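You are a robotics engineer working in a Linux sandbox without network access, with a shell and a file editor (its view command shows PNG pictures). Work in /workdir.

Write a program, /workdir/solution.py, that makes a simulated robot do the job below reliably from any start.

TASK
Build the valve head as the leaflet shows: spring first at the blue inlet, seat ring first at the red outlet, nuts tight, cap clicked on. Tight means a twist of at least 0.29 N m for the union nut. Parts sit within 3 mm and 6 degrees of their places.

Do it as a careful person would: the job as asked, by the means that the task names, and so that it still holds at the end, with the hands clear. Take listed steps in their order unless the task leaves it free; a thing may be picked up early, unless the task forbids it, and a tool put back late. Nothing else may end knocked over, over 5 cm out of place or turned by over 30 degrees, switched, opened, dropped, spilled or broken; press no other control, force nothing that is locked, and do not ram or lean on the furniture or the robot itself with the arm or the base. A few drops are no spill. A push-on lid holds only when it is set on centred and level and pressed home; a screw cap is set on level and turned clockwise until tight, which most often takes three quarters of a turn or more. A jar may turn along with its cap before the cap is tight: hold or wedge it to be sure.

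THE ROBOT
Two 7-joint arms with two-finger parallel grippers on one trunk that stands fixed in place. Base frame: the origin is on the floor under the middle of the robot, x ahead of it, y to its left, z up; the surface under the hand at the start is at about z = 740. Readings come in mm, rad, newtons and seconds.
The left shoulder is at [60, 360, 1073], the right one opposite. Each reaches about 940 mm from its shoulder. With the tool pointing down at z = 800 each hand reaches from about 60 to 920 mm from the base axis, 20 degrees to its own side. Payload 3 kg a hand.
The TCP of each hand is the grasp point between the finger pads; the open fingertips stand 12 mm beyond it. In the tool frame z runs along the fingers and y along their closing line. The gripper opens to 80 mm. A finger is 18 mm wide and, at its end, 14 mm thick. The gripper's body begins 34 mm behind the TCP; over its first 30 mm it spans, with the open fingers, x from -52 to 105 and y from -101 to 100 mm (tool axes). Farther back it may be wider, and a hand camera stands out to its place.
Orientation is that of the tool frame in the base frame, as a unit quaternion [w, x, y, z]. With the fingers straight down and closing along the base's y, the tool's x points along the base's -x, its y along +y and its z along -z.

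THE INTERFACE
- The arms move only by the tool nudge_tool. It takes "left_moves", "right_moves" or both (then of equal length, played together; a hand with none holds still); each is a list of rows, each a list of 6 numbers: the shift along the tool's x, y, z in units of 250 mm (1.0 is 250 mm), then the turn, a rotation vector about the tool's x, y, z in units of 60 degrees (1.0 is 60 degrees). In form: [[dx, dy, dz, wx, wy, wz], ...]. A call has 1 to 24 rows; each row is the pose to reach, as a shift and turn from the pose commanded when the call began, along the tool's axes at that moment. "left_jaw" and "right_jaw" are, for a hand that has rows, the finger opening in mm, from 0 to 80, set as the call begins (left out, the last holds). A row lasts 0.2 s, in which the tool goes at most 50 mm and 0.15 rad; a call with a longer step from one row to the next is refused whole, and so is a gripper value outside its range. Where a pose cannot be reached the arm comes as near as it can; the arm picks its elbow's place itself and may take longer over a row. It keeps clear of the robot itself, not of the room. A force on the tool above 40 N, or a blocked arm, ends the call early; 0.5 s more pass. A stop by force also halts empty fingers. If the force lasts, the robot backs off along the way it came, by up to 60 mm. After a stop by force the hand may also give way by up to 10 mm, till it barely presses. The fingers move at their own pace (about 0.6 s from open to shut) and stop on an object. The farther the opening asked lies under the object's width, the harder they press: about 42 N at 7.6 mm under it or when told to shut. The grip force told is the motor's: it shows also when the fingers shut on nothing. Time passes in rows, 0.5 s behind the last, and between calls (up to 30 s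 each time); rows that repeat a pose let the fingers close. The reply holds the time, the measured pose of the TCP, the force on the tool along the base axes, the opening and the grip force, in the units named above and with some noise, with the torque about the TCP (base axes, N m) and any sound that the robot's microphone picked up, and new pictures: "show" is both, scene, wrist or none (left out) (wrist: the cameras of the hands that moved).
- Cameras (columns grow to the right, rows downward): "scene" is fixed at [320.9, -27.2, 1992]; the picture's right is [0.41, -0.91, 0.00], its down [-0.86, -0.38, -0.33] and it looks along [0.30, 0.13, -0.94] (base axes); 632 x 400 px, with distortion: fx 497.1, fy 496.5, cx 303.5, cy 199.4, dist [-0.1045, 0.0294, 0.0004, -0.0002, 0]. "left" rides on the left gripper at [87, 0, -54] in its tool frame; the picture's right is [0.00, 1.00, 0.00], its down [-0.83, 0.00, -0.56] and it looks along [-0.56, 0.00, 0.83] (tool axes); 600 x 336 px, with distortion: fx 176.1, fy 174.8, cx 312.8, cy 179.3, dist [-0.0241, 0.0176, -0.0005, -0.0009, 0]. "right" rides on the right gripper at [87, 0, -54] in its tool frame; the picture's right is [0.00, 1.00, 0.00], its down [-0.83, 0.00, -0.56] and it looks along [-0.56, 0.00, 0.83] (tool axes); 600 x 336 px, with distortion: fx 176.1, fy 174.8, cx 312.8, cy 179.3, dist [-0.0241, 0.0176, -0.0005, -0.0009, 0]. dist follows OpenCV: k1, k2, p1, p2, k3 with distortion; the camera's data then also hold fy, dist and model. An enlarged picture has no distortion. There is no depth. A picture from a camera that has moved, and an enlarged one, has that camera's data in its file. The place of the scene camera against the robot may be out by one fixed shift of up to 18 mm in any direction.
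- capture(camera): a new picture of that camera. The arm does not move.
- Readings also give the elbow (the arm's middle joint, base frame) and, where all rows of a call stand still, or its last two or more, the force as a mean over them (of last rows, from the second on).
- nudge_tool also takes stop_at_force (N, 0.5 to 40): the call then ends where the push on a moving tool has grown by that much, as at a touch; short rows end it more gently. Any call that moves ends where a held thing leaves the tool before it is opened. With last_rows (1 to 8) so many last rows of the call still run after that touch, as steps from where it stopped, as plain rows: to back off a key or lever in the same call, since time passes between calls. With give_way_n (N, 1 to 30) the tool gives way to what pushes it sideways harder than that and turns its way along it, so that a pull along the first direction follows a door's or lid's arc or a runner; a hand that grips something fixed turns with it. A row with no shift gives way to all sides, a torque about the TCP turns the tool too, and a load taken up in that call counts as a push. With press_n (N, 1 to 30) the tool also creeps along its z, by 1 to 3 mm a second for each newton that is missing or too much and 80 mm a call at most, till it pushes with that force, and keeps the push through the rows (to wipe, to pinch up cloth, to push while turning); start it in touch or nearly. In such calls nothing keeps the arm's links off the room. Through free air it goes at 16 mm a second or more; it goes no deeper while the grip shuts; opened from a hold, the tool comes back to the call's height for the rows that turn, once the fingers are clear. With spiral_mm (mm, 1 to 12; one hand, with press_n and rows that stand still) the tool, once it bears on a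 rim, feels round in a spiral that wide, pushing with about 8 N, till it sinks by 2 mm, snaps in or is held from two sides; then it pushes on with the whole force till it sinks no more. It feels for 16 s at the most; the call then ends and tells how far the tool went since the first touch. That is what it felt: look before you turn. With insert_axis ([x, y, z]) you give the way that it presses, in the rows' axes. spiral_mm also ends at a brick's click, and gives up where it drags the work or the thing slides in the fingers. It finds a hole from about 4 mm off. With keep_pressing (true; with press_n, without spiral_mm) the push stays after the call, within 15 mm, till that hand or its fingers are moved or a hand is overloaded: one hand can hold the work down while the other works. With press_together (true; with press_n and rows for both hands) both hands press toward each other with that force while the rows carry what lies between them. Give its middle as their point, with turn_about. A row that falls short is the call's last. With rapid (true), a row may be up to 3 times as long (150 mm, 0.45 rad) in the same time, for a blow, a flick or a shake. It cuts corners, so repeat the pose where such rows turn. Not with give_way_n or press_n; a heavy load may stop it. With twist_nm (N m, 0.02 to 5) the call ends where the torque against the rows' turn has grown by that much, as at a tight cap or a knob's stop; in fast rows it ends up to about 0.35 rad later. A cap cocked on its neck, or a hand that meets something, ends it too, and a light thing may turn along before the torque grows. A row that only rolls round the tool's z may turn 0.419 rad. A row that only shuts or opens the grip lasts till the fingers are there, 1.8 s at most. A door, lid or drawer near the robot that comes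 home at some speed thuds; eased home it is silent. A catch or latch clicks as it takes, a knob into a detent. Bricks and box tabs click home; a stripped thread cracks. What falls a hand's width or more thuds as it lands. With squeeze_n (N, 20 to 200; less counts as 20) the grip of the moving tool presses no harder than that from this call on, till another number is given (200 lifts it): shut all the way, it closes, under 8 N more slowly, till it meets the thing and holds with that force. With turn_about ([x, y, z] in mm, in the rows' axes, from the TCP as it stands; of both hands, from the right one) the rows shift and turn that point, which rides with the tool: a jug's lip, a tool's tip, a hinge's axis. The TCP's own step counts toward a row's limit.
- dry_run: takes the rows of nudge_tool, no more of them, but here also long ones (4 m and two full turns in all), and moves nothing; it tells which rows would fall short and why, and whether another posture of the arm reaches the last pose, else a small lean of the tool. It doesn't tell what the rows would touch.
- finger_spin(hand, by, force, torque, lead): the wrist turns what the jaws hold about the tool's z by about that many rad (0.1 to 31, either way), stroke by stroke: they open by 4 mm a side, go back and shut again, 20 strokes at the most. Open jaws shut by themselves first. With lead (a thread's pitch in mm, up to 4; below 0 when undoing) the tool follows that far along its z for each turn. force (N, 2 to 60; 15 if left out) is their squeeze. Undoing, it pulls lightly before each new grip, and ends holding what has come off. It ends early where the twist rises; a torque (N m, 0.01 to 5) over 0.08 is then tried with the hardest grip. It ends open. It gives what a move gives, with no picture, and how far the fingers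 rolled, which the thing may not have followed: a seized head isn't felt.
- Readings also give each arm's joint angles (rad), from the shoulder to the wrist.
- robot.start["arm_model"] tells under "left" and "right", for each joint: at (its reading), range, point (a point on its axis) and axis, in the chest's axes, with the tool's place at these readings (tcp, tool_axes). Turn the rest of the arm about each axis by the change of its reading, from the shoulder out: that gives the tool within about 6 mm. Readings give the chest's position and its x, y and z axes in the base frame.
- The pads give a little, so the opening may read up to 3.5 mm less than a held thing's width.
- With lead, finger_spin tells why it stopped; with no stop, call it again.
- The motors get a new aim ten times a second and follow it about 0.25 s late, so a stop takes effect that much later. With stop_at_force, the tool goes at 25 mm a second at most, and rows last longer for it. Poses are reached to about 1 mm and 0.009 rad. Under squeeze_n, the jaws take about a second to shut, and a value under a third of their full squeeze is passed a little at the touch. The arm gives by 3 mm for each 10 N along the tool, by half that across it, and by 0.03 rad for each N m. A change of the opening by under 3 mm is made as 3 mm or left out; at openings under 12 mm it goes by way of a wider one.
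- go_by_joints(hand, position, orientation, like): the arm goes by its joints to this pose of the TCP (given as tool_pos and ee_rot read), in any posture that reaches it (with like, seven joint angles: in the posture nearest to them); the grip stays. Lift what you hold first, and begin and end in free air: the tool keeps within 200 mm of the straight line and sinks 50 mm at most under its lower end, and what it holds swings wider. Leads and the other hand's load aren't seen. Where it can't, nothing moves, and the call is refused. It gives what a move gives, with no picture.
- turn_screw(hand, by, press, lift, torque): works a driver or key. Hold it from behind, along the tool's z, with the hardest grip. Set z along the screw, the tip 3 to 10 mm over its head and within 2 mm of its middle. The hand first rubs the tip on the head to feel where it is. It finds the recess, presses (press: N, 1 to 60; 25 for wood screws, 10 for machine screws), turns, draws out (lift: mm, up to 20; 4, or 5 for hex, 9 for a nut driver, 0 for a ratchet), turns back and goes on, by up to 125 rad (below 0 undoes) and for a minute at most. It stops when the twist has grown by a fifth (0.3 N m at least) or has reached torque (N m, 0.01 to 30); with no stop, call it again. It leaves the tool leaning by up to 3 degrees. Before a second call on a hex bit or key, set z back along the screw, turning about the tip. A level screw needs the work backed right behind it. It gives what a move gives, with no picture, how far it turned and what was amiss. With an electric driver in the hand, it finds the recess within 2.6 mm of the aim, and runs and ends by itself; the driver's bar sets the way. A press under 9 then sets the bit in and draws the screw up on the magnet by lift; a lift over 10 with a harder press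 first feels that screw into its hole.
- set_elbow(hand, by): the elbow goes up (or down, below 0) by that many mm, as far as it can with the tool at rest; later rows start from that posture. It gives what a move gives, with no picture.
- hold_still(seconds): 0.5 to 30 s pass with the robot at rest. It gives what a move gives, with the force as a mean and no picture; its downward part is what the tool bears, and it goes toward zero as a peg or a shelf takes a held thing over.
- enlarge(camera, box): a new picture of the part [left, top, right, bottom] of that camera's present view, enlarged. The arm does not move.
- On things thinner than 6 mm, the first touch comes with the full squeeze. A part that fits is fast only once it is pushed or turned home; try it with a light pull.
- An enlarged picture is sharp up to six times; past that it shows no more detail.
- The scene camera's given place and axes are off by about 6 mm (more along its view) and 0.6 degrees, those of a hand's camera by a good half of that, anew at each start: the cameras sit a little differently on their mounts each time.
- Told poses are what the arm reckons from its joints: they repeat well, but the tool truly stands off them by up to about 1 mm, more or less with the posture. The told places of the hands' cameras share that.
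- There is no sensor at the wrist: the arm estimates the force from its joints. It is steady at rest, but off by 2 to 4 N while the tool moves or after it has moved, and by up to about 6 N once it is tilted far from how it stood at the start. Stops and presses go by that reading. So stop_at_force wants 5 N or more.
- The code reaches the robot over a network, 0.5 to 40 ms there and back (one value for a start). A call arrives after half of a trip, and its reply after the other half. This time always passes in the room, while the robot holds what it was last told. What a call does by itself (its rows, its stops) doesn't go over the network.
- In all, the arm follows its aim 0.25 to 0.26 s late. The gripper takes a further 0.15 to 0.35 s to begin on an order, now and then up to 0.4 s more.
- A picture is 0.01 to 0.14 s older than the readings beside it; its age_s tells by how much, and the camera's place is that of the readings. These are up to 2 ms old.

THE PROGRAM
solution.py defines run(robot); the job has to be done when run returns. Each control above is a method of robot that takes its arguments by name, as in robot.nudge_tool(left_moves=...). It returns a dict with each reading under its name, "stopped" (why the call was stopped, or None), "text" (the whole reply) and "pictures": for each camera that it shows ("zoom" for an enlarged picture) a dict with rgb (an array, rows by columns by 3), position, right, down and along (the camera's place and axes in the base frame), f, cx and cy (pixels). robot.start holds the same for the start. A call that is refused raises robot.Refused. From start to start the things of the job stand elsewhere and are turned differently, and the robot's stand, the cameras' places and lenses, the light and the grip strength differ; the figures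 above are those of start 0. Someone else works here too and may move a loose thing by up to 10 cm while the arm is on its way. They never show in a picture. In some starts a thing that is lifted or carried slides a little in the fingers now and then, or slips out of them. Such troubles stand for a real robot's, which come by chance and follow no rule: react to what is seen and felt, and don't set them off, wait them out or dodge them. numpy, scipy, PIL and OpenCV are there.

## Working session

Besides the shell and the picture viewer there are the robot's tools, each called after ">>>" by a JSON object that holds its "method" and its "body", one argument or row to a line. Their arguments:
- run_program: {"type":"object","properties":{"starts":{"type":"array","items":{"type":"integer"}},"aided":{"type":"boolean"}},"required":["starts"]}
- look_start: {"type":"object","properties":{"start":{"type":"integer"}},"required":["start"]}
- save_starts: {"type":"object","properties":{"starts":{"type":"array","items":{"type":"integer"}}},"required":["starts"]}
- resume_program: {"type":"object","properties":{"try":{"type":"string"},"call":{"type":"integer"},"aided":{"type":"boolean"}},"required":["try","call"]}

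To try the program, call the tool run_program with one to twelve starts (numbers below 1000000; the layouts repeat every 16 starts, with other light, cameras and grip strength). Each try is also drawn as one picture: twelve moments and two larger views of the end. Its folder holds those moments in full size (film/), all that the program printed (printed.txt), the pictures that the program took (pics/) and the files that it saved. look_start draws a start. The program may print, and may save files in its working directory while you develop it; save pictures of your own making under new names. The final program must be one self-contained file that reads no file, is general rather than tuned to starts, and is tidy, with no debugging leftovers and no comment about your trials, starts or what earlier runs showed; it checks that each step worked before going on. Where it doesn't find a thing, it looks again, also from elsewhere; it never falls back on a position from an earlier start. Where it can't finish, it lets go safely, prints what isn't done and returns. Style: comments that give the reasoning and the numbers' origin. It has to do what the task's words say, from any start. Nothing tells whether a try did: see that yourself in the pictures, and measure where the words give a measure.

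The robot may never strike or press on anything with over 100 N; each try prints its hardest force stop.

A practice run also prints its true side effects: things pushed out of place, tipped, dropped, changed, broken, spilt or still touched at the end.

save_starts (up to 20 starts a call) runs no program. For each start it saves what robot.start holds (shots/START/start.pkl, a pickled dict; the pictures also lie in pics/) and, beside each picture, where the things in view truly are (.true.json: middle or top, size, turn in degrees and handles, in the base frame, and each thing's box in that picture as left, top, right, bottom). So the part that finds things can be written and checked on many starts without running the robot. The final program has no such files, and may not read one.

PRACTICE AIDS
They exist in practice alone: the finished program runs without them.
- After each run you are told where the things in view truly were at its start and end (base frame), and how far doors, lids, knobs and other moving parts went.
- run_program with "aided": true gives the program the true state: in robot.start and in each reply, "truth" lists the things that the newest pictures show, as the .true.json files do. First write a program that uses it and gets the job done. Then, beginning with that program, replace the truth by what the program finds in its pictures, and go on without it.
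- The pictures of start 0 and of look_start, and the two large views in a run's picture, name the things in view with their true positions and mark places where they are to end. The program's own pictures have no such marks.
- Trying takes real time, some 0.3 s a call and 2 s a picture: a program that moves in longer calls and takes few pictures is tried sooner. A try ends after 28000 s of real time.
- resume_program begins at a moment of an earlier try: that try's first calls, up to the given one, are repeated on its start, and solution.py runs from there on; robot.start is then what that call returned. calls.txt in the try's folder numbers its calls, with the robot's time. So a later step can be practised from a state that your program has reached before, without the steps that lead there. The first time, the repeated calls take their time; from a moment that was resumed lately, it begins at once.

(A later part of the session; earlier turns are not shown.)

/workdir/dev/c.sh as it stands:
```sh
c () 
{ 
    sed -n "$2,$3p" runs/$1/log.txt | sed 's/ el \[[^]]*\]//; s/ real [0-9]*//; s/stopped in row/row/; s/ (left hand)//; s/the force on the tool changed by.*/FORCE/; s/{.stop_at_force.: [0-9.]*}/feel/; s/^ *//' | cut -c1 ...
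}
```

```bash
cd /workdir; cat src/b_robot.py; cat src/z_debug.py
```

```text
# ---------------------------------------------------------------- the hands

DOWN = np.diag([-1.0, 1.0, -1.0])       # fingers down, closing along y, camera toward the robot
TIP = 12.0                              # the fingertips stand this far beyond the TCP
CAMERA = np.array([87.0, 0.0, -54.0])


def posture(yaw, pitch=0.0):
    """The tool's axes, closing line level. A positive pitch lowers the camera's side."""
    return turn(UP * yaw) @ turn(-EY * pitch) @ DOWN


def slab(xs, ys, zs):
    """Points 5 mm apart over a box given as (from, to) along each axis."""
    return np.array(list(itertools.product(*(np.linspace(a, b, int((b - a) / 5) + 1) for a, b in (xs, ys, zs)))))


# What of the hand can meet something from above or from the side, in the tool frame: the
# gripper's bar, its box, the camera with its bracket, and the wrist.
HULL = np.vstack([slab((-22, 22), (-101, 101), (-34, -34)), slab((-33, 33), (-102, 102), (-60, -60)),
                  slab((-53, -33), (-18, 18), (-45, -45)), slab((-53, -53), (-18, 18), (-90, -50)),
                  slab((66, 106), (-17, 17), (-38, -38)), slab((108, 108), (-17, 17), (-75, -40)),
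                  slab((33, 66), (-10, 10), (-70, -70)), *(circle(r, z, 40)[0] for r, z in ((55, -120), (75, -200)))])
BOWL = np.vstack([circle(r, -np.sqrt(58 ** 2 - r ** 2), 24)[0] for r in (10, 25, 39, 50, 57)])    # under the wrist


def fingers(gap):
    """Points on the fingertips and, wider, on the fingers' backs."""
    one = np.vstack([slab((-9, 9), (0, 15), (TIP, TIP)), slab((-10, 10), (16, 26), (-15, -15))]) + EY * gap / 2
    return np.vstack([one, one * [1, -1, 1]])


class Mishap(Exception):
    """Something went amiss that another attempt may mend."""


class Failure(Exception):
    """The job can't be finished."""


class Rig:
    """The robot, its newest readings and the sounds it has heard."""

    def __init__(self, robot):
        self.robot, self.reading, self.heard = robot, robot.start, ""

    def call(self, name, **arguments):
        try:
            reply = getattr(self.robot, name)(**arguments)
        except self.robot.Refused as refusal:
            raise Mishap(f"the robot refused a call ({refusal})") from refusal
        if "left_tool_pos" in reply:
            self.reading = reply
        self.heard += "".join(line for line in reply["text"].splitlines() if line.startswith("heard"))
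        return reply


class Hand:
    """One arm with its gripper and camera."""

    def __init__(self, rig, side):
        self.rig, self.side = rig, side
        self.sign = 1 if side == "left" else -1
        self.shoulder = np.array([60.0, 360.0 * self.sign, 1073.0])
        self.aim = self.at, self.axes       # the commanded pose, from which rows are reckoned
        picture = rig.robot.start["pictures"][side]
        self.lens = picture["f"], np.array([picture["cx"], picture["cy"]]), np.array(picture["rgb"].shape[1::-1])
        self.camera_axes = self.axes.T @ np.c_[picture["right"], picture["down"], picture["along"]]
        self.mount, self.calibrated = np.zeros(6), False
        self.mat = None                     # the mat's tint in this camera
        self.load, self.load_gap = None, 0  # what it holds, in the tool frame, and at which opening

    def read(self, name):
        return np.array(self.rig.reading[f"{self.side}_{name}"], float)

    @property
    def at(self):
        return self.read("tool_pos")

    @property
    def axes(self):
        return Rotation.from_quat(np.roll(self.read("ee_rot"), -1)).as_matrix()

    @property
    def gap(self):
        return float(self.read("finger_gap"))

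    @property
    def held(self):
        """The load in the base frame."""
        return Thing(self.load.shape, self.at + self.axes @ self.load.at, self.axes @ self.load.axes)

    @held.setter
    def held(self, thing):
        self.load = Thing(thing.shape, (thing.at - self.at) @ self.axes, self.axes.T @ thing.axes, thing.score)

    def outline(self, jaw=None):
        """Points on the hand and its load, in the tool frame, with the fingers as they are and will be."""
        points = [HULL, fingers(self.gap), fingers(self.gap if jaw is None else jaw)]
        if self.load:
            radius, half = self.load.shape.radius, self.load.shape.height / 2
            points += [self.load.placed(circle(r, z, 16)[0]) for r in (radius, radius / 2) for z in (-half, half)]
        return np.vstack(points)

    # The last joint stands at about (yaw - bearing from the shoulder), mirrored for the right
    # arm, and runs from -209 to 119 degrees. Paths are laid in that angle so as never to wrap.
    def split(self, at, axes):
        """A tool orientation as the last joint's angle and a lean (a level rotation vector)."""
        lean = turn_onto(-UP, axes[:, 2])
        roll = self.sign * (heading(-lean.T @ axes[:, 0]) - heading(at - self.shoulder))
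        return (roll + 225) % 360 - 225, turn_of(lean)

    def join(self, at, roll, lean):
        return turn(lean) @ posture(self.sign * roll + heading(at - self.shoulder))

    def wrist(self, at, axes):
        """Where the wrist's joints meet: 207 mm up the tool, and 88 aside toward the shoulder."""
        z = axes[:, 2]
        out = unit(level(at - 207 * z - self.shoulder))
        return at - 207 * z - 88 * unit(out - (out @ z) * z)

    def placed(self, at, axes, outline=HULL):
        """The outline at that pose, and the underside of the wrist, which comes low when the tool
        leans. The forearm bulges out by 70 mm on the wrist's inner side."""
        wrist = self.wrist(at, axes)
        inward = self.sign * unit(np.cross(axes[:, 2], at - wrist))
        return np.vstack([outline @ axes.T + at, wrist + BOWL, wrist + 70 * inward + BOWL])

    def reaches(self, at, axes):
        """Whether the arm gets there with its elbow up, judged from its links: 327 mm to the elbow
        and 393 to the wrist. Some 10 mm and degrees are kept in hand."""
        z, span, wrist = axes[:, 2], at - self.shoulder, self.wrist(at, axes) - self.shoulder
        length, out = norm(wrist), unit(level(wrist))
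        # The forearm isn't to swing out beyond both shoulder and hand, where a wall may stand.
        if not 230 + 100 * norm(level(z)) < length < 708 or self.sign * wrist[1] > max(self.sign * span[1], 0) + 30:
            return False
        # The forearm's axis is 12 degrees steeper than the line from elbow to wrist. The tool can
        # lean outward by 33 degrees more than that axis, but only as long as it doesn't lean aside too.
        slope = angle(wrist, -UP) - np.degrees(np.arccos((length ** 2 + 393 ** 2 - 327 ** 2) / (786 * length))) - 12
        across = np.cross(out, UP)
        bend = slope - np.degrees(np.arctan2(z @ out, -z[2]))
        if bend < min(1.5 * abs(90 - angle(z, across)) - 22, 5):
            return False
        # Leaning aside turns the forearm, and the last joint has to make up for that.
        upright = turn_onto(z, -UP)
        twist = heading(upright @ turn(slope * across) @ -UP) - heading(span) if bend > 5 else 0
        roll = self.split(at, axes)[0]
        return -188 < roll < 98 and -195 < roll - self.sign * ((twist + 180) % 360 - 180) < 105

    def near(self, at, axes):
        """Whether the tool has got to that pose, give or take what friction explains several times over."""
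        return norm(self.at - at) < 12 and norm(turn_of(self.axes @ axes.T)) < 6

    def line(self, start, end, step=45.0, turn_step=8.0):
        """The poses of a straight move, one to a row."""
        (roll0, lean0), (roll1, lean1) = self.split(*start), self.split(*end)
        swing = abs(roll1 - roll0) + norm(lean1 - lean0) + angle(level(start[0] - self.shoulder),
                                                                 level(end[0] - self.shoulder))
        count = int(max(norm(end[0] - start[0]) / step, swing / turn_step)) + 1
        poses = []
        for share in np.arange(1, count + 1) / count:
            at = start[0] + share * (end[0] - start[0])
            poses.append((at, self.join(at, roll0 + share * (roll1 - roll0), lean0 + share * (lean1 - lean0))))
        return poses

    def play(self, poses, trust=0.3, jaw=None, **options):
        """Run through the poses; False if the move was stopped or a pose was out of reach.

        The commanded pose is not told, so it is reckoned, and drawn toward the measured one by
        the share `trust`. In touch that is 0, or the arm's give would be asked for again and again.
        """
        if jaw is not None:
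            options[f"{self.side}_jaw"] = float(jaw)
        for first in range(0, len(poses), 16):
            # Should the arm have fallen behind, it catches up in rows of its own.
            (at, axes), part = self.aim, poses[first:first + 16]
            part = (self.line(self.aim, part[0], 48, 8.4)[:-1] + part)[:24]
            rows = [np.r_[(p - at) @ axes / 250, turn_of(axes.T @ r) / 60].tolist() for p, r in part]
            reply = self.rig.call("nudge_tool", **{f"{self.side}_moves": rows}, **options)
            if reply["stopped"] or "out of reach" in reply["text"]:
                self.aim = self.at, self.axes
                return False
            at, axes = part[-1]
            self.aim = at + trust * (self.at - at), turn(trust * turn_of(self.axes @ axes.T)) @ axes
        return True

    def go_by_joints(self, at, axes, like):
        quaternion = np.roll(Rotation.from_matrix(axes).as_quat(), 1)
        with contextlib.suppress(Mishap):       # then the arm stays as it is
            self.rig.call("go_by_joints", hand=self.side, position=at.tolist(), orientation=quaternion.tolist(),
                          like=np.asarray(like, float).tolist())

    def tuck(self, slack):
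        """Swing the elbow in if it has strayed by more than `slack` degrees of the first joint.
        False if it is still astray, as it stays while the upper arm stands upright.

        Rolling the tool lets the elbow drift sideways, and a wall stands some 70 mm from it.
        The first joint is held up to 10 degrees off the wrist's bearing, to the side that
        brings the elbow inward: that changes with the lean of the upper arm (second joint).
        """
        if angle(self.axes[:, 2], -UP) > 27 and self.sign * self.read("elbow")[1] < 385:
            return True     # with the tool leaning far, the arm may need its elbow where it has put it
        joints = np.full(7, np.inf)
        for _ in range(4):
            before, joints = joints, np.degrees(self.read("joint angles"))
            bearing = -self.sign * heading(self.at - 207 * self.axes[:, 2] - self.shoulder)
            error = bearing + np.clip(joints[1] / 3, -10, 10) - joints[0]
            if abs(error) < slack or abs(joints[0] - before[0]) < 3:
                break
            # In steps of 25 degrees at most, so that the tool hardly leaves its place.
            change = np.clip(error, -25, 25) * np.array([1, 0, -1.1, 0, joints[1] / 45, 0, -abs(joints[1]) / 80])
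            self.go_by_joints(*self.aim, np.radians(joints + change))
        return abs(error) < slack + 8

    def unwind(self, at):
        """Go up and over to a place in free air, and there take a posture like the one at the start."""
        for corner in (level(self.at) + UP * max(at[2], self.at[2]), at):
            self.move(corner, self.axes)
        self.go_by_joints(at, DOWN, self.rig.robot.start[f"{self.side}_joint angles"])
        self.aim = self.at, self.axes

    def sweep(self, way):
        """Follow the corners of a way through free air, minding the elbow, the more so far out.
        False if the arm was stopped or could not follow."""
        poses = [pose for leg in zip([self.aim, *way], way) for pose in self.line(*leg, 35, 8)]
        while poses:
            count = 9 if self.tuck(6 if max(self.sign * at[1] for at, _ in poses) > 150 else 20) else 3
            part, poses = poses[:count], poses[count:]
            if not (self.near(*self.aim) and self.play(part) and self.near(*part[-1])):
                self.aim = self.at, self.axes
                return False
        return True

    def move(self, at, axes=None, step=45.0, turn_step=8.0, **options):
        """A straight move, with one more row to come to rest in."""
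        poses = self.line(self.aim, (at, self.aim[1] if axes is None else axes), step, turn_step)
        return self.play(poses + poses[-1:], **options)

    def feel(self, at, axes=None, step=4.0, force=7.0, trust=0.3):
        """A slow move that ends at a touch (the force reading is off by up to 4 N while moving)."""
        return self.move(at, axes, step, trust=trust, stop_at_force=force)

    def settle(self, at, axes, within=0.6):
        """Joint friction leaves the tool up to 1 mm off its aim: correct that in small moves."""
        for _ in range(5):
            if norm(level(at - self.at)) < within and abs(at[2] - self.at[2]) < 1.3 * within:
                break
            self.move(at, axes, trust=0.6)

    def open(self, gap):
        for _ in range(3):
            if abs(self.gap - gap) > 3:     # the gripper makes no smaller change
                self.play([self.aim] * 2, trust=0, jaw=gap)

    def shut(self, force):
        """Close with that force and wait till the fingers stand."""
        for _ in range(4):
            self.play([self.aim] * 2, trust=0, jaw=0, squeeze_n=force)
            if self.read("grip_force") > 10:
                break

    def look(self, point, radius):
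        """An enlarged picture that takes in `radius` mm round the point."""
        f, middle, size = self.lens
        q = ((point - self.at) @ self.axes - CAMERA) @ self.camera_axes
        half = np.array([1.8, 1.0]) * np.clip(f * radius * norm(q) / q[2] ** 2, 28, size[1] / 2.1)
        centre = np.clip(middle + f * q[:2] / q[2], half, size - half)
        reply = self.rig.call("enlarge", camera=self.side, box=np.r_[centre - half, centre + half].tolist())
        return View(reply["pictures"]["zoom"], self.mount, self.mat, Thing(Fingers(self.gap), self.at, self.axes))


def viewpoint(target, axes, distance, slant):
    """Where the TCP must be for the camera to see the target `slant` degrees off the fingers'
    direction. The picture is free from -9 degrees to 47, where the fingertips begin."""
    return target - axes @ (CAMERA + distance * (turn(-EY * slant) @ UP))


# ================= DEV ONLY =================
import pickle, time, traceback, builtins
_log=open('log.txt','w'); _T0=time.time(); _tiles=[]; _rec=[]; _job=None; _ctx=['']
def dbg(*a):
    _log.write(' '.join(str(x) for x in a)+'\n'); _log.flush()
def print(*a):
    dbg('PRINT',*a); builtins.print(*a)
def _r(x,n=1): return np.round(np.asarray(x,float),n).tolist()
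_NM={'spring':'valve spring','ball':'valve ball','seat ring':'seat ring','gasket':'red gasket','hose tail':'barbed hose tail','nozzle':'filling nozzle','union nut':'union nut','cap':'nozzle cap','port':'valve head body'}
_truth=[]; _seen={}; _elb=[0]
_call=Rig.call
def _mycall(self,name,**k):
    t=time.time(); r=_call(self,name,**k)
    if r.get('truth') and name=='enlarge':
        _truth[:]=r['truth']
        for t in _truth:
            if t['name'] in _NM.values() and t['name']!='valve ball' and 8<t['tilt']<172:
                k=(t['name'],tuple(t['centre']))
                if k not in _seen: dbg('  TILTED',k,t['tilt'])
                _seen[k]=1
    if name=='go_by_joints':
        s=k['hand']; ex=[l[:110] for l in r['text'].split('\n') if not l.startswith(('left','right','chest','clock','stops so far','truth','hardest'))]
        dbg(f"    mv tuck t={r['clock']:.1f} p={r[s+'_tool_pos']} q {_r(np.degrees(r[s+'_joint angles'][:3]),0)} like {_r(np.degrees(k['like'][:3]),0)} el {_r(r[s+'_elbow'],0)} {ex or ''}")
    if 'left_elbow' in r: _elb[0]=max(_elb[0],r['left_elbow'][1])
    if name=='nudge_tool':
        s='left' if 'left_moves' in k else 'right'
        ex=[l[:150] for l in r['text'].split('\n') if not l.startswith(('left_','right_','left joints','right joints','chest','clock','stops so far','truth','hardest'))]
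        o={a:b for a,b in k.items() if 'moves' not in a}
        dbg(f"    mv {s[0]} t={r['clock']:.1f} n={len(k[s+'_moves'])} {o or ''} p={r[s+'_tool_pos']} gap {r[s+'_finger_gap']}/{r[s+'_grip_force']} F {r[s+'_ft_force']} Tz {r[s+'_torque'][2]} el {_r(r[s+'_elbow'],0)} {ex or ''}")
    _mycall.n+=1
    return r
_mycall.n=0
Rig.call=_mycall
_near=Hand.near
def _mynear(self,at,axes):
    d,a=norm(self.at-at),norm(turn_of(self.axes@axes.T))
    if d>4 or a>2: dbg(f'  OFF {d:.1f} mm {a:.1f} deg joints',_r(np.degrees(self.read("joint angles")),0))
    return _near(self,at,axes)
Hand.near=_mynear
_strays=Bench.strays
def _mystrays(self,views):
    r=_strays(self,views); dbg('  strays',[_r(a[:2],0) for a in r]); return r
Bench.strays=_mystrays
_sweep=Hand.sweep
def _mysweep(self,way):
    r=_sweep(self,way); a=angle(self.axes[:,2],-UP)
    if a>23: dbg('  LEAN',round(a),'roll',round(self.split(self.at,self.axes)[0]),self.reaches(self.at,self.axes),'joints',_r(np.degrees(self.read("joint angles")),0))
    return r
Hand.sweep=_mysweep
_move=Hand.move
def _mymove(self,at,axes=None,step=45.0,turn_step=8.0,**o):
    r=_move(self,at,axes,step,turn_step,**o)
    if _ctx[-1]=='screw' and turn_step<4 and _truth:
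        tz=self.read('torque')[2]; rd=self.rig.reading; self.look(self.at,120); self.rig.reading=rd
        n=[t for t in _truth if t['name']=='union nut' and norm(level(self.at-t['centre']))<10]; b=[t for t in _truth if t['name']=='valve head body']
        dbg('  TW cmd %.1f tool %.1f'%(heading(-axes[:,0]),heading(-self.axes[:,0])),'nut',n and n[0]['yaw'],'body',b and b[0]['yaw'],'Tz',tz)
    return r
Hand.move=_mymove
def _draw(v,t,others,size=300):
    half=t.shape.radius+10+t.shape.height/6
    c=v.pixel(t.at); k=size/(2*half*v.scale(t.at))
    M=np.array([[k,0,size/2-k*c[0]],[0,k,size/2-k*c[1]]]); im=cv2.warpAffine(v.rgb,M,(size,size),flags=cv2.INTER_CUBIC)
    for _,pts,_ in Matcher(t,[v],others).seen:
        for u in v.pixel(pts+t.at): cv2.circle(im,tuple(np.round((M@np.r_[u,1])*16).astype(int)),14,(255,0,255),-1,cv2.LINE_AA,4)
    return im
_refine=refine
def refine(thing,views,freedoms=(),others=(),plane=(EX,EY)):
    m=_refine(thing,views,freedoms,others,plane)
    if m.shape is RACK:
        dbg(f"  rack {_r(m.at)} yaw {heading(m.axes[:,0]):.1f} score {m.score:.2f}"); return m
    tr=[t for t in _truth if t['name']==_NM[m.shape.name]]
    if _ctx[-1]=='hunt':
        dbg(f"  try {_r(m.at)} tilt {m.tilt:.1f} score {m.score:.2f} col {[round(colour_share(m,v,others),2) for v in views]}"); return m
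    tr=min(tr,key=lambda t:norm(m.at-t['centre'])) if tr else None
    cs=colour_share(m,views[-1],others)
    dbg(f"  fit#{len(_tiles)} [{_ctx[-1]}] {m.shape.name} at {_r(m.at)} tilt {m.tilt:.1f} score {m.score:.2f} col {cs:.2f}", f"| err {_r(m.at-tr['centre'])} tilt {tr['tilt']}" if tr and m.shape is not PORT else '')
    im=_draw(views[-1],m,others); cv2.putText(im,f"{len(_tiles)} {_ctx[-1]} {m.score:.2f}",(3,14),0,0.5,(255,255,0),1); _tiles.append(im)
    v=views[-1]
    _rec.append(dict(ctx=_ctx[-1],shape=m.shape.name,start=(thing.at,thing.axes),end=(m.at,m.axes,m.score),others=[(o.shape.name,o.at.copy(),o.axes) for o in others],truth=tr,
        view=dict(rgb=cv2.imencode('.png',v.rgb)[1],f=v.f,middle=v.middle,eye=v.eye,axes=v.axes,told=v.told,mat=v.mat,fingers=(v.fingers.shape.gap,v.fingers.at,v.fingers.axes))))
    return m
def _nm(x): return x if isinstance(x,str) else f'{x.shape.name} {x.colour}' if isinstance(x,Step) else getattr(x,'name',None)
def _wrap(name,post=None):
    f=getattr(Job,name)
    def g(self,*a,**k):
        _ctx.append(name)
        if name not in('check_load','align','calibrate'): dbg(f"> {name} {[_nm(x) for x in a if _nm(x)]} call {_mycall.n} real {time.time()-_T0:.0f}")
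        try: r=f(self,*a,**k)
        finally: _ctx.pop()
        if post: post(self,r,*a)
        return r
    setattr(Job,name,g)
def _stock(self,*a): dbg('  loose',[(t.shape.name,_r(t.at,0),round(t.score,2)) for t in self.bench.loose]); dbg('  ports',{c:_r(s[0].at) for c,s in self.bench.stacks.items()},'top',self.bench.top)
for _n,_p in dict(begin=_stock,survey=None,calibrate=lambda s,r,m,*a:dbg('  mount',_r(s.hand.mount,2),'mark',_r(m.top,2)),touch=lambda s,r,*a:dbg('  top',s.bench.top),locate=None,
    plan=lambda s,g,t:dbg('  grip',g.hand.side,_r(g.at),'yaw',round(heading(-g.axes[:,0])),'pitch',round(np.degrees(np.arcsin(-g.axes[2,0]))),'lack %.1f'%s.grip_at(g.hand,t,g.axes)[1]),examine=None,pick=None,
    close_on=lambda s,r,*a:dbg('  load',_r(s.hand.load.at,2),'gap',s.hand.gap),check_load=lambda s,r:dbg('  load',_r(s.hand.load.at,2),s.ready),hunt=lambda s,r,*a:dbg('  hunt',_r(a[1],0),a[2],'->',r and (_r(r.at),round(r.tilt),round(r.score,2)),'truth',[(t['centre'],t['tilt']) for t in _truth if t['name']==_NM[a[0].name]]),set_down=None,shove=None,doubt=None,align=None,insert=None,screw=None,click=None,inspect=None,confirm=None,prod=None,centre=None,fit=None).items(): _wrap(_n,_p)
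_identify=Bench.identify; _hunts=[]
def _ident(self,shape,near,reach,views):
    t=time.process_time(); r=_identify(self,shape,near,reach,views); dbg('  identify cpu %.1f'%(time.process_time()-t))
    _hunts.append(dict(shape=shape.name,near=near,reach=reach,truth=list(_truth),top=self.top,rack=self.rack and (self.rack.at,self.rack.axes),
        loose=[(o.shape.name,o.at.copy(),o.axes) for o in self.loose],stacks={c:[(o.shape.name,o.at.copy(),o.axes) for o in s] for c,s in self.stacks.items()},
        views=[dict(rgb=cv2.imencode('.png',v.rgb)[1],f=v.f,middle=v.middle,eye=v.eye,axes=v.axes,told=v.told,mat=v.mat,fingers=(v.fingers.shape.gap,v.fingers.at,v.fingers.axes)) for v in views]))
    return r
Bench.identify=_ident
def _save():
    pickle.dump(_hunts,open('hunts.pkl','wb'))
    n=len(_tiles); cols=6
    for k in range(0,n,36):
        T=_tiles[k:k+36]; T=T+[np.zeros_like(T[0])]*(-len(T)%cols)
        cv2.imwrite(f'sheet{k//36}.jpg',np.vstack([np.hstack(T[i:i+cols]) for i in range(0,len(T),cols)])[...,::-1])
    pickle.dump(_rec,open('rec.pkl','wb'))
    if _job:
        b=_job.bench; h=b.heights(0)-b.top
        cv2.imwrite('map.png',np.clip(h*2,0,255).astype(np.uint8)[::-1,::-1])
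def run(robot):
    global _job
    _job=Job(robot)
    try: _job.run()
    except Exception: print(traceback.format_exc()[-1500:])
    finally:
        try:
            if _truth and not _job.steps:
                h=_job.hand; c=np.mean([s[0].top for s in _job.bench.stacks.values()],axis=0); _job.view(c,posture(0),250,10,100)
                builtins.print('FINAL',[(t['name'][-6:],int(t['centre'][2]),t['tilt']) for t in _truth if norm(level(c-t['centre']))<60]); _job.park(h)
        except Exception as e: print(e)
        _save(); dbg('elbow max',_elb[0],'calls',_mycall.n,'real',time.time()-_T0,'cpu',time.process_time(),'rss',__import__('resource').getrusage(0).ru_maxrss//1024)
```

```bash
cd /workdir; . dev/c.sh; n=$(grep -n "fit \['gasket" runs/051_start43/log.txt | head -1 | cut -d: -f1); grep -n "fit \['gasket\|PRINT" runs/051_start43/log.txt | head; c 051_start43 $n $((n+150))
```

```text
179:PRINT Trying again: the seat ring is not where and as it was thought to be.
453:> fit ['gasket blue'] call 300 real 202
493:PRINT Trying again: the fingers did not close on the gasket as they should.
532:PRINT Trying again: the fingers did not close on the gasket as they should.
575:PRINT Trying again: the fingers did not close on the gasket as they should.
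619:PRINT Trying again: the fingers did not close on the gasket as they should.
666:PRINT Trying again: the fingers did not close on the gasket as they should.
710:PRINT Trying again: the fingers did not close on the gasket as they should.
751:PRINT Trying again: the fingers did not close on the gasket as they should.
792:PRINT Trying again: the fingers did not close on the gasket as they should.
> fit ['gasket blue'] call 300
> pick ['gasket'] call 300
> locate ['gasket'] call 300
> plan [] call 300
grip left [735.0, 1.0, 762.4] yaw -90 pitch 0 lack 0.0
mv l t=419.1 n=9  p=[682.4, -13.9, 831.1] gap 37.8/0.1 F [-0.8, 0.4, -2.0] Tz 0.15 
mv l t=420.8 n=6  p=[734.7, 1.1, 817.1] gap 37.8/0.0 F [-0.1, -0.4, -0.6] Tz 0.08 
mv l t=422.6 n=2 {'left_jaw': 45.0} p=[734.7, 1.1, 817.1] gap 44.6/0.0 F [0.1, -0.4, -0.6] Tz 0.07 
> examine [] call 303
fit#86 [examine] gasket at [738.3, 2.5, 748.6] tilt 0.3 score 0.89 col 1.00 | err [0.3, 0.5, 0.6] tilt 0
mv l t=425.1 n=9  p=[732.0, -2.9, 815.8] gap 44.6/0.1 F [0.5, 1.4, -2.1] Tz 0.08 
mv l t=426.1 n=2  p=[731.9, -3.0, 815.9] gap 44.6/0.0 F [0.3, 1.2, -2.0] Tz 0.08 
fit#87 [examine] gasket at [738.4, 2.2, 748.1] tilt 0.3 score 0.86 col 0.89 | err [0.4, 0.2, 0.1] tilt 0
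fit#88 [examine] gasket at [738.4, 2.2, 748.2] tilt 0.3 score 0.86 col 0.89 | err [0.4, 0.2, 0.2] tilt 0
> plan [] call 307
grip left [738.4, 2.2, 758.5] yaw -60 pitch 0 lack 4.9
mv l t=429.1 n=9  p=[736.7, 0.6, 803.0] gap 44.6/0.0 F [-0.7, 0.3, -1.2] Tz 0.05 
mv l t=430.9 n=6  p=[737.9, 2.4, 798.1] gap 44.6/0.0 F [0.5, 0.5, -0.7] Tz 0.15 
fit#89 [pick] gasket at [738.3, 2.2, 748.2] tilt 0.3 score 0.86 col 1.00 | err [0.3, 0.2, 0.2] tilt 0
rack [736.3, 41.9, 740.4] yaw 0.2 score 0.75
mv l t=431.9 n=2  p=[738.8, 2.2, 798.4] gap 44.6/0.1 F [1.2, -0.4, -0.5] Tz 0.14 
mv l t=433.8 n=7 feel p=[738.6, 2.3, 768.5] gap 44.6/0.1 F [-0.5, -0.8, -0.3] Tz 0.18 
mv l t=435.7 n=7 feel p=[738.6, 2.5, 758.5] gap 44.6/0.1 F [0.8, 0.6, -0.6] Tz 0.15 
> close_on [] call 313
mv l t=438.2 n=2 {'squeeze_n': 20, 'left_jaw': 24.0} p=[738.5, 2.5, 758.5] gap 34.9/19.5 F [0.7, 0.6, -0.5] Tz 0.13 
mv l t=439.2 n=2  p=[738.5, 2.5, 758.5] gap 34.9/20.5 F [0.6, 0.5, -0.8] Tz 0.12 
mv l t=440.1 n=2  p=[738.4, 2.4, 759.4] gap 34.9/20.2 F [0.7, 0.8, -0.4] Tz 0.01 
mv l t=441.0 n=2  p=[738.4, 2.4, 759.4] gap 34.9/20.2 F [0.7, 0.8, -0.3] Tz 0.01 
mv l t=441.9 n=2  p=[738.4, 2.4, 760.5] gap 34.9/20.1 F [0.6, 0.4, -1.1] Tz -0.07 
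mv l t=442.9 n=2  p=[738.4, 2.4, 760.4] gap 34.9/20.2 F [0.7, 0.5, -1.0] Tz -0.07 
mv l t=443.8 n=2  p=[738.6, 2.4, 761.4] gap 34.9/20.6 F [0.1, 0.4, -1.0] Tz -0.1 
mv l t=445.6 n=2  p=[738.6, 2.6, 762.4] gap 34.9/21.4 F [0.0, 0.6, -0.8] Tz -0.15 
mv l t=446.5 n=2  p=[738.6, 2.6, 762.4] gap 34.9/22.2 F [-0.1, 0.7, -0.7] Tz -0.16 
mv l t=447.5 n=2  p=[738.6, 2.5, 762.4] gap 34.9/22.1 F [0.0, 0.7, -0.7] Tz -0.16 
mv l t=448.9 n=2  p=[738.7, 2.6, 763.7] gap 34.6/22.5 F [1.1, 0.1, -1.4] Tz -0.21 
mv l t=449.8 n=2  p=[738.7, 2.6, 763.6] gap 34.9/21.2 F [1.1, 0.1, -1.5] Tz -0.19 
mv l t=451.3 n=2  p=[738.6, 2.6, 764.9] gap 34.9/22.5 F [1.2, 0.3, -1.4] Tz -0.2 
mv l t=452.3 n=2  p=[738.6, 2.6, 764.8] gap 34.9/22.4 F [1.2, 0.2, -1.2] Tz -0.2 
mv l t=453.2 n=2  p=[738.6, 2.6, 765.9] gap 24.5/0.7 F [0.9, 0.9, -0.4] Tz -0.21 ['row 2: the held thing left the tool; the commanded pose is now the measured one']
mv l t=454.7 n=2 {'left_jaw': 45.0} p=[738.6, 2.6, 766.0] gap 44.6/0.1 F [0.9, 1.1, -0.6] Tz -0.21 
PRINT Trying again: the fingers did not close on the gasket as they should.
> pick ['gasket'] call 329
> locate ['gasket'] call 329
> plan [] call 329
grip left [736.6, 3.2, 758.5] yaw -120 pitch 0 lack 5.7
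mv l t=456.3 n=2  p=[738.8, 2.6, 786.3] gap 44.6/0.1 F [0.6, 1.2, -0.7] Tz 0.0 
mv l t=458.6 n=9  p=[736.7, 3.2, 813.7] gap 44.6/0.1 F [0.4, 2.0, -1.1] Tz 0.01 
mv l t=459.8 n=3  p=[736.7, 3.3, 813.7] gap 44.6/0.0 F [-0.6, 0.7, -1.1] Tz 0.1 
> examine [] call 332
fit#90 [examine] gasket at [737.9, 1.6, 748.6] tilt 0.2 score 0.86 col 0.95 | err [-0.1, -0.4, 0.6] tilt 0
mv l t=462.3 n=9  p=[729.8, 0.3, 815.5] gap 44.6/0.1 F [0.7, 0.9, 0.1] Tz 0.02 
mv tuck t=463.7 p=[729.6, -0.0, 816.3] q [33.0, 58.0, -7.0] like [38.0, 59.0, -6.0] 
mv l t=464.6 n=2  p=[729.5, 0.3, 815.9] gap 44.6/0.1 F [-0.1, 1.0, -1.6] Tz -0.08 
fit#91 [examine] gasket at [738.0, 1.5, 748.5] tilt 0.1 score 0.84 col 0.89 | err [-0.0, -0.5, 0.5] tilt 0
fit#92 [examine] gasket at [737.8, 1.4, 748.1] tilt 0.2 score 0.83 col 0.89 | err [-0.2, -0.6, 0.1] tilt 0
> plan [] call 337
grip left [736.5, 2.9, 758.5] yaw -140 pitch 0 lack 6.0
mv l t=467.6 n=8  p=[736.8, 2.7, 798.6] gap 44.6/0.0 F [1.3, 0.9, 0.3] Tz 0.08 
fit#93 [pick] gasket at [737.8, 1.4, 748.1] tilt 0.2 score 0.83 col 0.85 | err [-0.2, -0.6, 0.1] tilt 0
rack [737.2, 41.8, 740.4] yaw 0.2 score 0.73
mv l t=468.6 n=2  p=[735.8, 2.6, 798.9] gap 44.6/0.0 F [1.4, 1.0, -0.2] Tz 0.07 
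mv l t=470.7 n=8 feel p=[735.5, 2.4, 768.2] gap 44.6/0.1 F [1.5, 0.6, 0.5] Tz 0.22 
mv l t=472.4 n=6 feel p=[735.3, 2.6, 759.0] gap 44.6/0.1 F [0.7, 1.0, -1.2] Tz 0.32 
> close_on [] call 342
mv l t=474.5 n=2 {'squeeze_n': 20, 'left_jaw': 24.0} p=[735.3, 2.7, 758.6] gap 35.3/17.1 F [1.0, 0.1, -0.3] Tz 0.27 
mv l t=475.4 n=2  p=[735.3, 2.7, 759.5] gap 35.3/16.8 F [1.3, 0.9, -1.0] Tz 0.16 
mv l t=476.4 n=2  p=[735.3, 2.7, 759.5] gap 35.3/17.0 F [1.4, 0.9, -1.0] Tz 0.17 
mv l t=477.3 n=2  p=[735.2, 2.8, 759.8] gap 35.3/16.7 F [1.4, 1.1, -1.4] Tz 0.13 
mv l t=478.2 n=2  p=[735.4, 2.7, 760.6] gap 35.3/17.6 F [1.5, 1.8, -0.6] Tz 0.09 
mv l t=479.1 n=2  p=[735.3, 2.6, 761.5] gap 35.3/17.0 F [0.5, 1.5, -1.6] Tz 0.06 
mv l t=480.1 n=2  p=[735.3, 2.7, 761.3] gap 35.3/17.5 F [0.7, 1.6, -1.6] Tz 0.06 
mv l t=481.5 n=2  p=[735.4, 2.5, 761.7] gap 34.2/25.4 F [-0.1, -0.9, -2.2] Tz 0.12 
mv l t=482.4 n=2  p=[735.4, 2.5, 762.7] gap 34.9/23.1 F [0.0, 0.3, -2.9] Tz 0.05 
mv l t=483.3 n=2  p=[735.3, 2.5, 762.5] gap 34.9/22.7 F [0.1, 0.2, -2.9] Tz 0.06 
mv l t=484.8 n=2  p=[735.4, 2.4, 763.9] gap 34.6/22.2 F [-0.3, -0.1, -2.9] Tz -0.01 
mv l t=486.2 n=2  p=[735.4, 2.4, 763.8] gap 34.9/21.1 F [-0.5, -0.1, -2.7] Tz -0.02 
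mv l t=487.3 n=2  p=[735.5, 2.4, 764.0] gap 29.9/0.0 F [0.3, 0.9, -2.6] Tz 0.02 ['row 2: the held thing left the tool; the commanded pose is now the measured one']
mv l t=488.2 n=2  p=[735.5, 2.4, 764.1] gap 24.5/0.0 F [0.5, -0.2, -2.9] Tz 0.01 
mv l t=489.5 n=2 {'left_jaw': 45.0} p=[735.5, 2.4, 764.2] gap 45.4/0.1 F [0.3, 0.0, -2.9] Tz 0.01 
PRINT Trying again: the fingers did not close on the gasket as they should.
> pick ['gasket'] call 357
> locate ['gasket'] call 357
> plan [] call 357
grip left [737.8, 1.4, 758.5] yaw 60 pitch 0 lack 4.9
mv l t=491.1 n=2  p=[735.5, 2.5, 777.7] gap 45.4/0.0 F [-0.2, 0.6, -2.1] Tz -0.08 
mv l t=493.5 n=9  p=[736.1, 2.0, 786.1] gap 45.4/0.1 F [0.4, 0.8, -1.8] Tz 0.1 
mv l t=495.8 n=9  p=[736.8, 2.4, 795.2] gap 45.4/0.1 F [-0.4, 2.2, -1.4] Tz 0.01 
mv l t=498.1 n=9  p=[737.8, 1.7, 810.1] gap 45.4/0.1 F [0.0, 2.0, -1.5] Tz -0.07 
mv l t=499.6 n=5  p=[737.7, 0.9, 814.2] gap 45.4/0.0 F [0.2, -0.2, -1.1] Tz 0.02 
> examine [] call 362
fit#94 [examine] gasket at [737.6, 4.6, 748.6] tilt 0.2 score 0.90 col 1.00 | err [-0.4, -0.4, 0.6] tilt 0
mv l t=502.2 n=9  p=[745.7, 5.5, 816.2] gap 45.4/0.1 F [0.5, 1.1, -1.8] Tz -0.04 
mv l t=503.2 n=2  p=[745.7, 5.5, 816.1] gap 45.4/0.1 F [0.4, 1.2, -1.9] Tz -0.03 
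fit#95 [examine] gasket at [737.7, 4.7, 748.5] tilt 0.2 score 0.87 col 1.00 | err [-0.3, -0.3, 0.5] tilt 0
fit#96 [examine] gasket at [737.9, 4.8, 748.2] tilt 0.3 score 0.86 col 1.00 | err [-0.1, -0.2, 0.2] tilt 0
> plan [] call 366
grip left [737.9, 4.8, 758.5] yaw 50 pitch 0 lack 5.0
mv l t=506.3 n=9  p=[738.5, 5.0, 798.8] gap 45.4/0.1 F [1.1, 1.6, -0.6] Tz 0.27 
fit#97 [pick] gasket at [738.0, 5.0, 748.2] tilt 0.3 score 0.88 col 1.00 | err [0.0, 0.0, 0.2] tilt 0
rack [736.1, 40.7, 740.4] yaw 0.2 score 0.86
mv l t=507.3 n=2  p=[738.5, 5.0, 798.8] gap 45.4/0.0 F [1.1, 1.7, -0.5] Tz 0.26 
mv l t=509.4 n=8 feel p=[738.0, 5.1, 768.6] gap 45.4/0.1 F [1.5, 0.8, -1.4] Tz 0.23 
mv l t=511.4 n=7 feel p=[738.1, 5.1, 758.4] gap 45.4/0.1 F [1.2, -0.1, -1.2] Tz 0.23 
> close_on [] call 371
mv l t=513.3 n=2 {'squeeze_n': 20, 'left_jaw': 24.0} p=[738.2, 5.1, 758.4] gap 34.9/20.1 F [0.9, 0.6, -0.3] Tz 0.19 
mv l t=514.2 n=2  p=[738.1, 5.0, 758.5] gap 34.9/20.5 F [0.9, 0.6, -0.6] Tz 0.2 
mv l t=515.1 n=2  p=[738.1, 4.8, 759.7] gap 34.9/20.0 F [-0.1, 0.5, -1.5] Tz 0.09 
mv l t=516.1 n=2  p=[738.1, 5.0, 759.5] gap 34.9/20.1 F [0.0, 0.5, -1.6] Tz 0.08 
mv l t=517.0 n=2  p=[738.0, 4.9, 760.7] gap 34.9/21.1 F [0.4, -0.3, -1.9] Tz 0.03 
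mv l t=517.9 n=2  p=[738.0, 4.9, 760.6] gap 34.9/20.8 F [0.4, -0.5, -1.8] Tz 0.04 
mv l t=519.6 n=2  p=[738.2, 4.9, 761.4] gap 34.9/23.2 F [0.1, -0.5, -1.7] Tz -0.01 
mv l t=520.6 n=2  p=[738.2, 4.8, 761.4] gap 34.9/23.0 F [0.0, -0.5, -1.7] Tz -0.01 
mv l t=522.0 n=2  p=[738.2, 4.9, 762.8] gap 34.6/24.5 F [0.5, 0.0, -2.0] Tz -0.02 
mv l t=522.9 n=2  p=[738.2, 4.8, 762.8] gap 34.9/22.1 F [0.8, -0.2, -2.0] Tz -0.03 
mv l t=523.9 n=2  p=[738.2, 4.8, 762.8] gap 34.9/22.5 F [0.9, -0.1, -2.1] Tz -0.02 
mv l t=525.3 n=2  p=[738.2, 4.9, 763.9] gap 34.6/23.6 F [0.8, -0.6, -1.9] Tz -0.06 
mv l t=526.2 n=2  p=[738.2, 4.9, 763.9] gap 34.9/23.1 F [0.9, -0.6, -1.8] Tz -0.06 
mv l t=527.7 n=2  p=[737.8, 4.4, 764.9] gap 34.6/21.3 F [0.6, -3.0, -1.6] Tz -0.05 
mv l t=528.6 n=2  p=[737.7, 4.5, 764.8] gap 34.6/23.0 F [0.0, -2.8, -1.5] Tz -0.06 
mv l t=529.4 n=2  p=[737.9, 5.0, 766.0] gap 28.1/0.0 F [0.8, -0.1, -1.6] Tz -0.05 ['row 2: the held thing left the tool; the commanded pose is now the measured one']
mv l t=530.3 n=2  p=[737.9, 4.9, 766.0] gap 24.1/0.0 F [0.8, 0.0, -1.6] Tz -0.05 
mv l t=531.6 n=2 {'left_jaw': 45.0} p=[737.9, 5.0, 766.0] gap 45.4/0.0 F [0.9, 0.1, -1.5] Tz -0.07 
PRINT Trying again: the fingers did not close on the gasket as they should.
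> pick ['gasket'] call 389
> locate ['gasket'] call 389
> plan [] call 389
grip left [738.0, 5.0, 758.5] yaw -90 pitch 0 lack 4.4
mv l t=533.3 n=2  p=[738.0, 5.0, 777.0] gap 45.4/0.0 F [1.3, 0.7, -1.5] Tz -0.02 
mv l t=535.6 n=9  p=[738.3, 5.5, 786.5] gap 45.4/0.0 F [0.5, -0.2, -1.5] Tz 0.15 
mv l t=537.9 n=9  p=[737.9, 5.4, 806.8] gap 45.4/0.0 F [-0.2, 0.7, -0.8] Tz 0.09 
mv l t=539.6 n=6  p=[737.8, 5.0, 813.7] gap 45.4/0.0 F [1.2, 0.1, -1.6] Tz 0.04 
> examine [] call 393
fit#98 [examine] gasket at [734.9, 3.5, 748.9] tilt 0.1 score 0.86 col 0.90 | err [-0.1, -0.5, 0.9] tilt 0
mv l t=542.2 n=9  p=[728.3, -2.0, 816.2] gap 45.4/0.1 F [1.2, 0.2, -1.6] Tz 0.03 
mv l t=543.1 n=2  p=[728.3, -1.9, 816.1] gap 45.4/0.1 F [1.4, 0.5, -1.6] Tz 0.04 
fit#99 [examine] gasket at [734.9, 3.5, 748.7] tilt 0.1 score 0.85 col 1.00 | err [-0.1, -0.5, 0.7] tilt 0
fit#100 [examine] gasket at [734.7, 3.2, 748.1] tilt 0.5 score 0.84 col 1.00 | err [-0.3, -0.8, 0.1] tilt 0
> plan [] call 397
grip left [734.7, 3.2, 758.5] yaw -90 pitch 0 lack 6.5
mv l t=546.4 n=9  p=[735.0, 3.1, 799.0] gap 45.4/0.1 F [-1.0, 1.0, -0.6] Tz 0.08 
mv l t=547.3 n=2  p=[735.1, 3.2, 799.0] gap 45.4/0.0 F [-0.9, 1.0, -0.8] Tz 0.08 
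fit#101 [pick] gasket at [734.7, 2.9, 748.1] tilt 0.5 score 0.82 col 0.85 | err [-0.3, -1.1, 0.1] tilt 0
rack [736.6, 41.5, 740.4] yaw 0.2 score 0.83
mv l t=548.3 n=2  p=[736.6, 2.8, 798.8] gap 45.4/0.0 F [-0.3, -0.3, -0.8] Tz 0.01 
mv l t=550.4 n=8 feel p=[736.6, 3.0, 768.5] gap 45.4/0.0 F [0.4, 0.3, -0.4] Tz 0.13 
mv l t=552.4 n=7 feel p=[737.0, 2.3, 758.4] gap 45.4/0.1 F [0.2, -0.4, -0.6] Tz 0.03 
mv l t=553.3 n=2  p=[736.5, 3.0, 758.5] gap 45.4/0.1 F [0.4, 0.1, -0.1] Tz -0.03 
> close_on [] call 404
mv l t=555.6 n=2 {'squeeze_n': 20, 'left_jaw': 24.0} p=[736.6, 3.0, 758.5] gap 34.9/20.5 F [0.4, 0.1, -0.4] Tz -0.04 
mv l t=556.5 n=2  p=[736.6, 3.0, 758.5] gap 34.9/20.6 F [0.5, 0.3, -0.3] Tz -0.04 
mv l t=557.4 n=2  p=[736.8, 2.9, 759.7] gap 34.9/20.4 F [0.2, 0.7, -0.2] Tz -0.15 
```

```bash
cd /workdir; cat dev/x8.py; sed -n 305,320p runs/051_start43/calls.txt | cut -c1-200; for r in 043 044 045 046 047 048; do echo == $r; cat runs/${r}_start47/printed.txt | cut -c1-200 | head -30; done
```

```text
# hooked gasket experiment (resumed before close_on)
def run(robot):
    rig=Rig(robot); h=Hand.__new__(Hand); h.rig,h.side,h.sign=rig,'left',1; h.shoulder=np.array([60.,360,1073]); h.aim=h.at,h.axes; h.load=None
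    def st(tag):
        rd=rig.reading; r=robot.enlarge(camera='left',box=[200,150,420,330])
        g=[t for t in r['truth'] if 'gasket' in t['name'] and norm(level(h.at-t['centre']))<60]
        print(tag,_r(h.at),h.gap,h.read('grip_force'),rd['stopped'],[(t['centre'],t['tilt']) for t in g])
    h.play([h.aim]*2,trust=0,jaw=24,squeeze_n=20); st('24')
    for i in range(12):
        h.move(h.aim[0]+0.4*UP,step=0.8,trust=0); st('up')
        if h.gap<30: break
    h.move(h.aim[0]+10*UP,step=3); st('lift')
    h.move(h.aim[0]-40*EX,step=10); st('away')
305 425.1 s nudge_tool
306 426.1 s nudge_tool
307 426.1 s enlarge
308 429.1 s nudge_tool
309 430.9 s nudge_tool
310 430.9 s enlarge
311 431.9 s nudge_tool
312 433.8 s nudge_tool
313 435.7 s nudge_tool
314 438.2 s nudge_tool
315 439.2 s nudge_tool
316 440.1 s nudge_tool
317 441.0 s nudge_tool
318 441.9 s nudge_tool
319 442.9 s nudge_tool
320 443.8 s nudge_tool
== 043
24 [788.3, 48.4, 762.0] 35.2 19.8 None [([789.0, 49.0, 752.0], 12)]
jaw [788.6, 48.7, 762.0] 35.2 14.8 None [([789.0, 49.0, 752.0], 12)]
up [788.6, 48.6, 765.2] 28.0 0.2 stopped in row 4 (left hand): the held thing left the tool; the commanded pose is now the measured one [([791.0, 47.0, 753.0], 16)]
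up [788.5, 48.6, 767.7] 31.2 0.1 None [([792.0, 48.0, 752.0], 13)]
up [788.4, 48.7, 771.0] 31.2 0.0 None [([792.0, 49.0, 752.0], 13)]
up [788.7, 48.6, 774.6] 31.2 0.0 None [([792.0, 49.0, 752.0], 13)]
24 [788.5, 48.7, 773.6] 24.0 0.0 None [([792.0, 49.0, 752.0], 13)]
away [748.4, 48.7, 794.4] 24.0 0.1 None [([792.0, 49.0, 752.0], 13)]
== 044
24 [788.3, 48.4, 762.0] 35.2 19.8 None [([789.0, 49.0, 752.0], 12)]
jaw [788.6, 48.7, 762.1] 35.6 3.4 None [([789.0, 49.0, 752.0], 12)]
up [788.7, 48.5, 763.6] 33.2 0.1 stopped in row 3 (left hand): the held thing left the tool; the commanded pose is now the measured one [([791.0, 52.0, 752.0], 12)]
up [788.6, 48.7, 765.2] 33.2 0.1 None [([790.0, 52.0, 752.0], 11)]
up [788.8, 48.7, 765.9] 33.2 0.1 None [([790.0, 52.0, 752.0], 11)]
up [788.6, 48.6, 768.2] 33.2 0.0 None [([790.0, 52.0, 752.0], 11)]
up [788.9, 48.8, 769.1] 33.2 0.1 None [([790.0, 52.0, 752.0], 11)]
away [748.8, 49.0, 770.0] 33.2 0.0 None [([790.0, 52.0, 752.0], 11)]
24 [748.8, 49.0, 769.9] 24.0 0.1 None [([790.0, 52.0, 752.0], 11)]
== 045
24 [788.3, 48.4, 762.0] 35.2 19.8 None [([789.0, 49.0, 752.0], 12)]
up [788.3, 48.4, 761.9] 35.2 20.1 None [([789.0, 49.0, 752.0], 12)]
up [788.5, 48.3, 763.2] 34.4 23.5 None [([789.0, 49.0, 752.0], 13)]
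up [788.4, 48.3, 763.0] 34.8 25.0 None [([789.0, 49.0, 752.0], 13)]
up [788.4, 48.3, 763.1] 34.8 24.9 None [([789.0, 49.0, 752.0], 13)]
up [788.4, 48.1, 764.4] 30.4 14.4 None [([789.0, 49.0, 752.0], 14)]
up [788.4, 48.1, 764.3] 34.8 24.4 None [([789.0, 49.0, 752.0], 14)]
up [788.4, 48.1, 764.3] 34.8 25.0 None [([789.0, 49.0, 752.0], 14)]
up [788.1, 48.1, 765.7] 25.2 3.4 stopped in row 2 (left hand): the held thing left the tool; the commanded pose is now the measured one [([790.0, 46.0, 753.0], 17)]
lift [788.7, 48.1, 775.0] 24.8 2.4 None [([791.0, 46.0, 763.0], 17)]
away [747.9, 48.3, 776.3] 24.8 3.3 None [([750.0, 46.0, 764.0], 17)]
== 046
Traceback (most recent call last):
  File "solution.py", line 1960, in run
    _job=j=Job(robot)
           ~~~^^^^^^^
  File "solution.py", line 1007, in __init__
    self.hands = Hand(self.rig, "left"), Hand(self.rig, "right")
                 ~~~~^^^^^^^^^^^^^^^^^^
  File "solution.py", line 521, in __init__
    picture = rig.robot.start["pictures"][side]
              ~~~~~~~~~~~~~~~~~~~~~~~~~~~^^^^^^
KeyError: 'left'
== 047
M the port doesn't show well enough to calibrate the camera
M the port doesn't show well enough to calibrate the camera
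M the port doesn't show well enough to calibrate the camera
M the port doesn't show well enough to calibrate the camera
M the port doesn't show well enough to calibrate the camera
M the port doesn't show well enough to calibrate the camera
== 048
M there was no room to take the nozzle
~^^^^^^^^
  File "solution.py", line 1917, in g
    try: r=f(self,*a,**k)
           ~^^^^^^^^^^^^^
  File "solution.py", line 1400, in pick
    grip = self.plan(thing)
  File "solution.py", line 1917, in g
    try: r=f(self,*a,**k)
           ~^^^^^^^^^^^^^
  File "solution.py", line 1322, in plan
    (self.shove if thing.certain else self.doubt)(thing)
    ~~~~~~~~~~~~~~~~~~~~~~~~~~~~~~~~~~~~~~~~~~~~~^^^^^^^
  File "solution.py", line 1917, in g
    try: r=f(self,*a,**k)
           ~^^^^^^^^^^^^^
  File "solution.py", line 1351, in shove
    raise Failure(f"the {thing.shape.name} lies where the fingers can't get at it")
<run_path>.Failure: the nozzle lies where the fingers can't get at it
```

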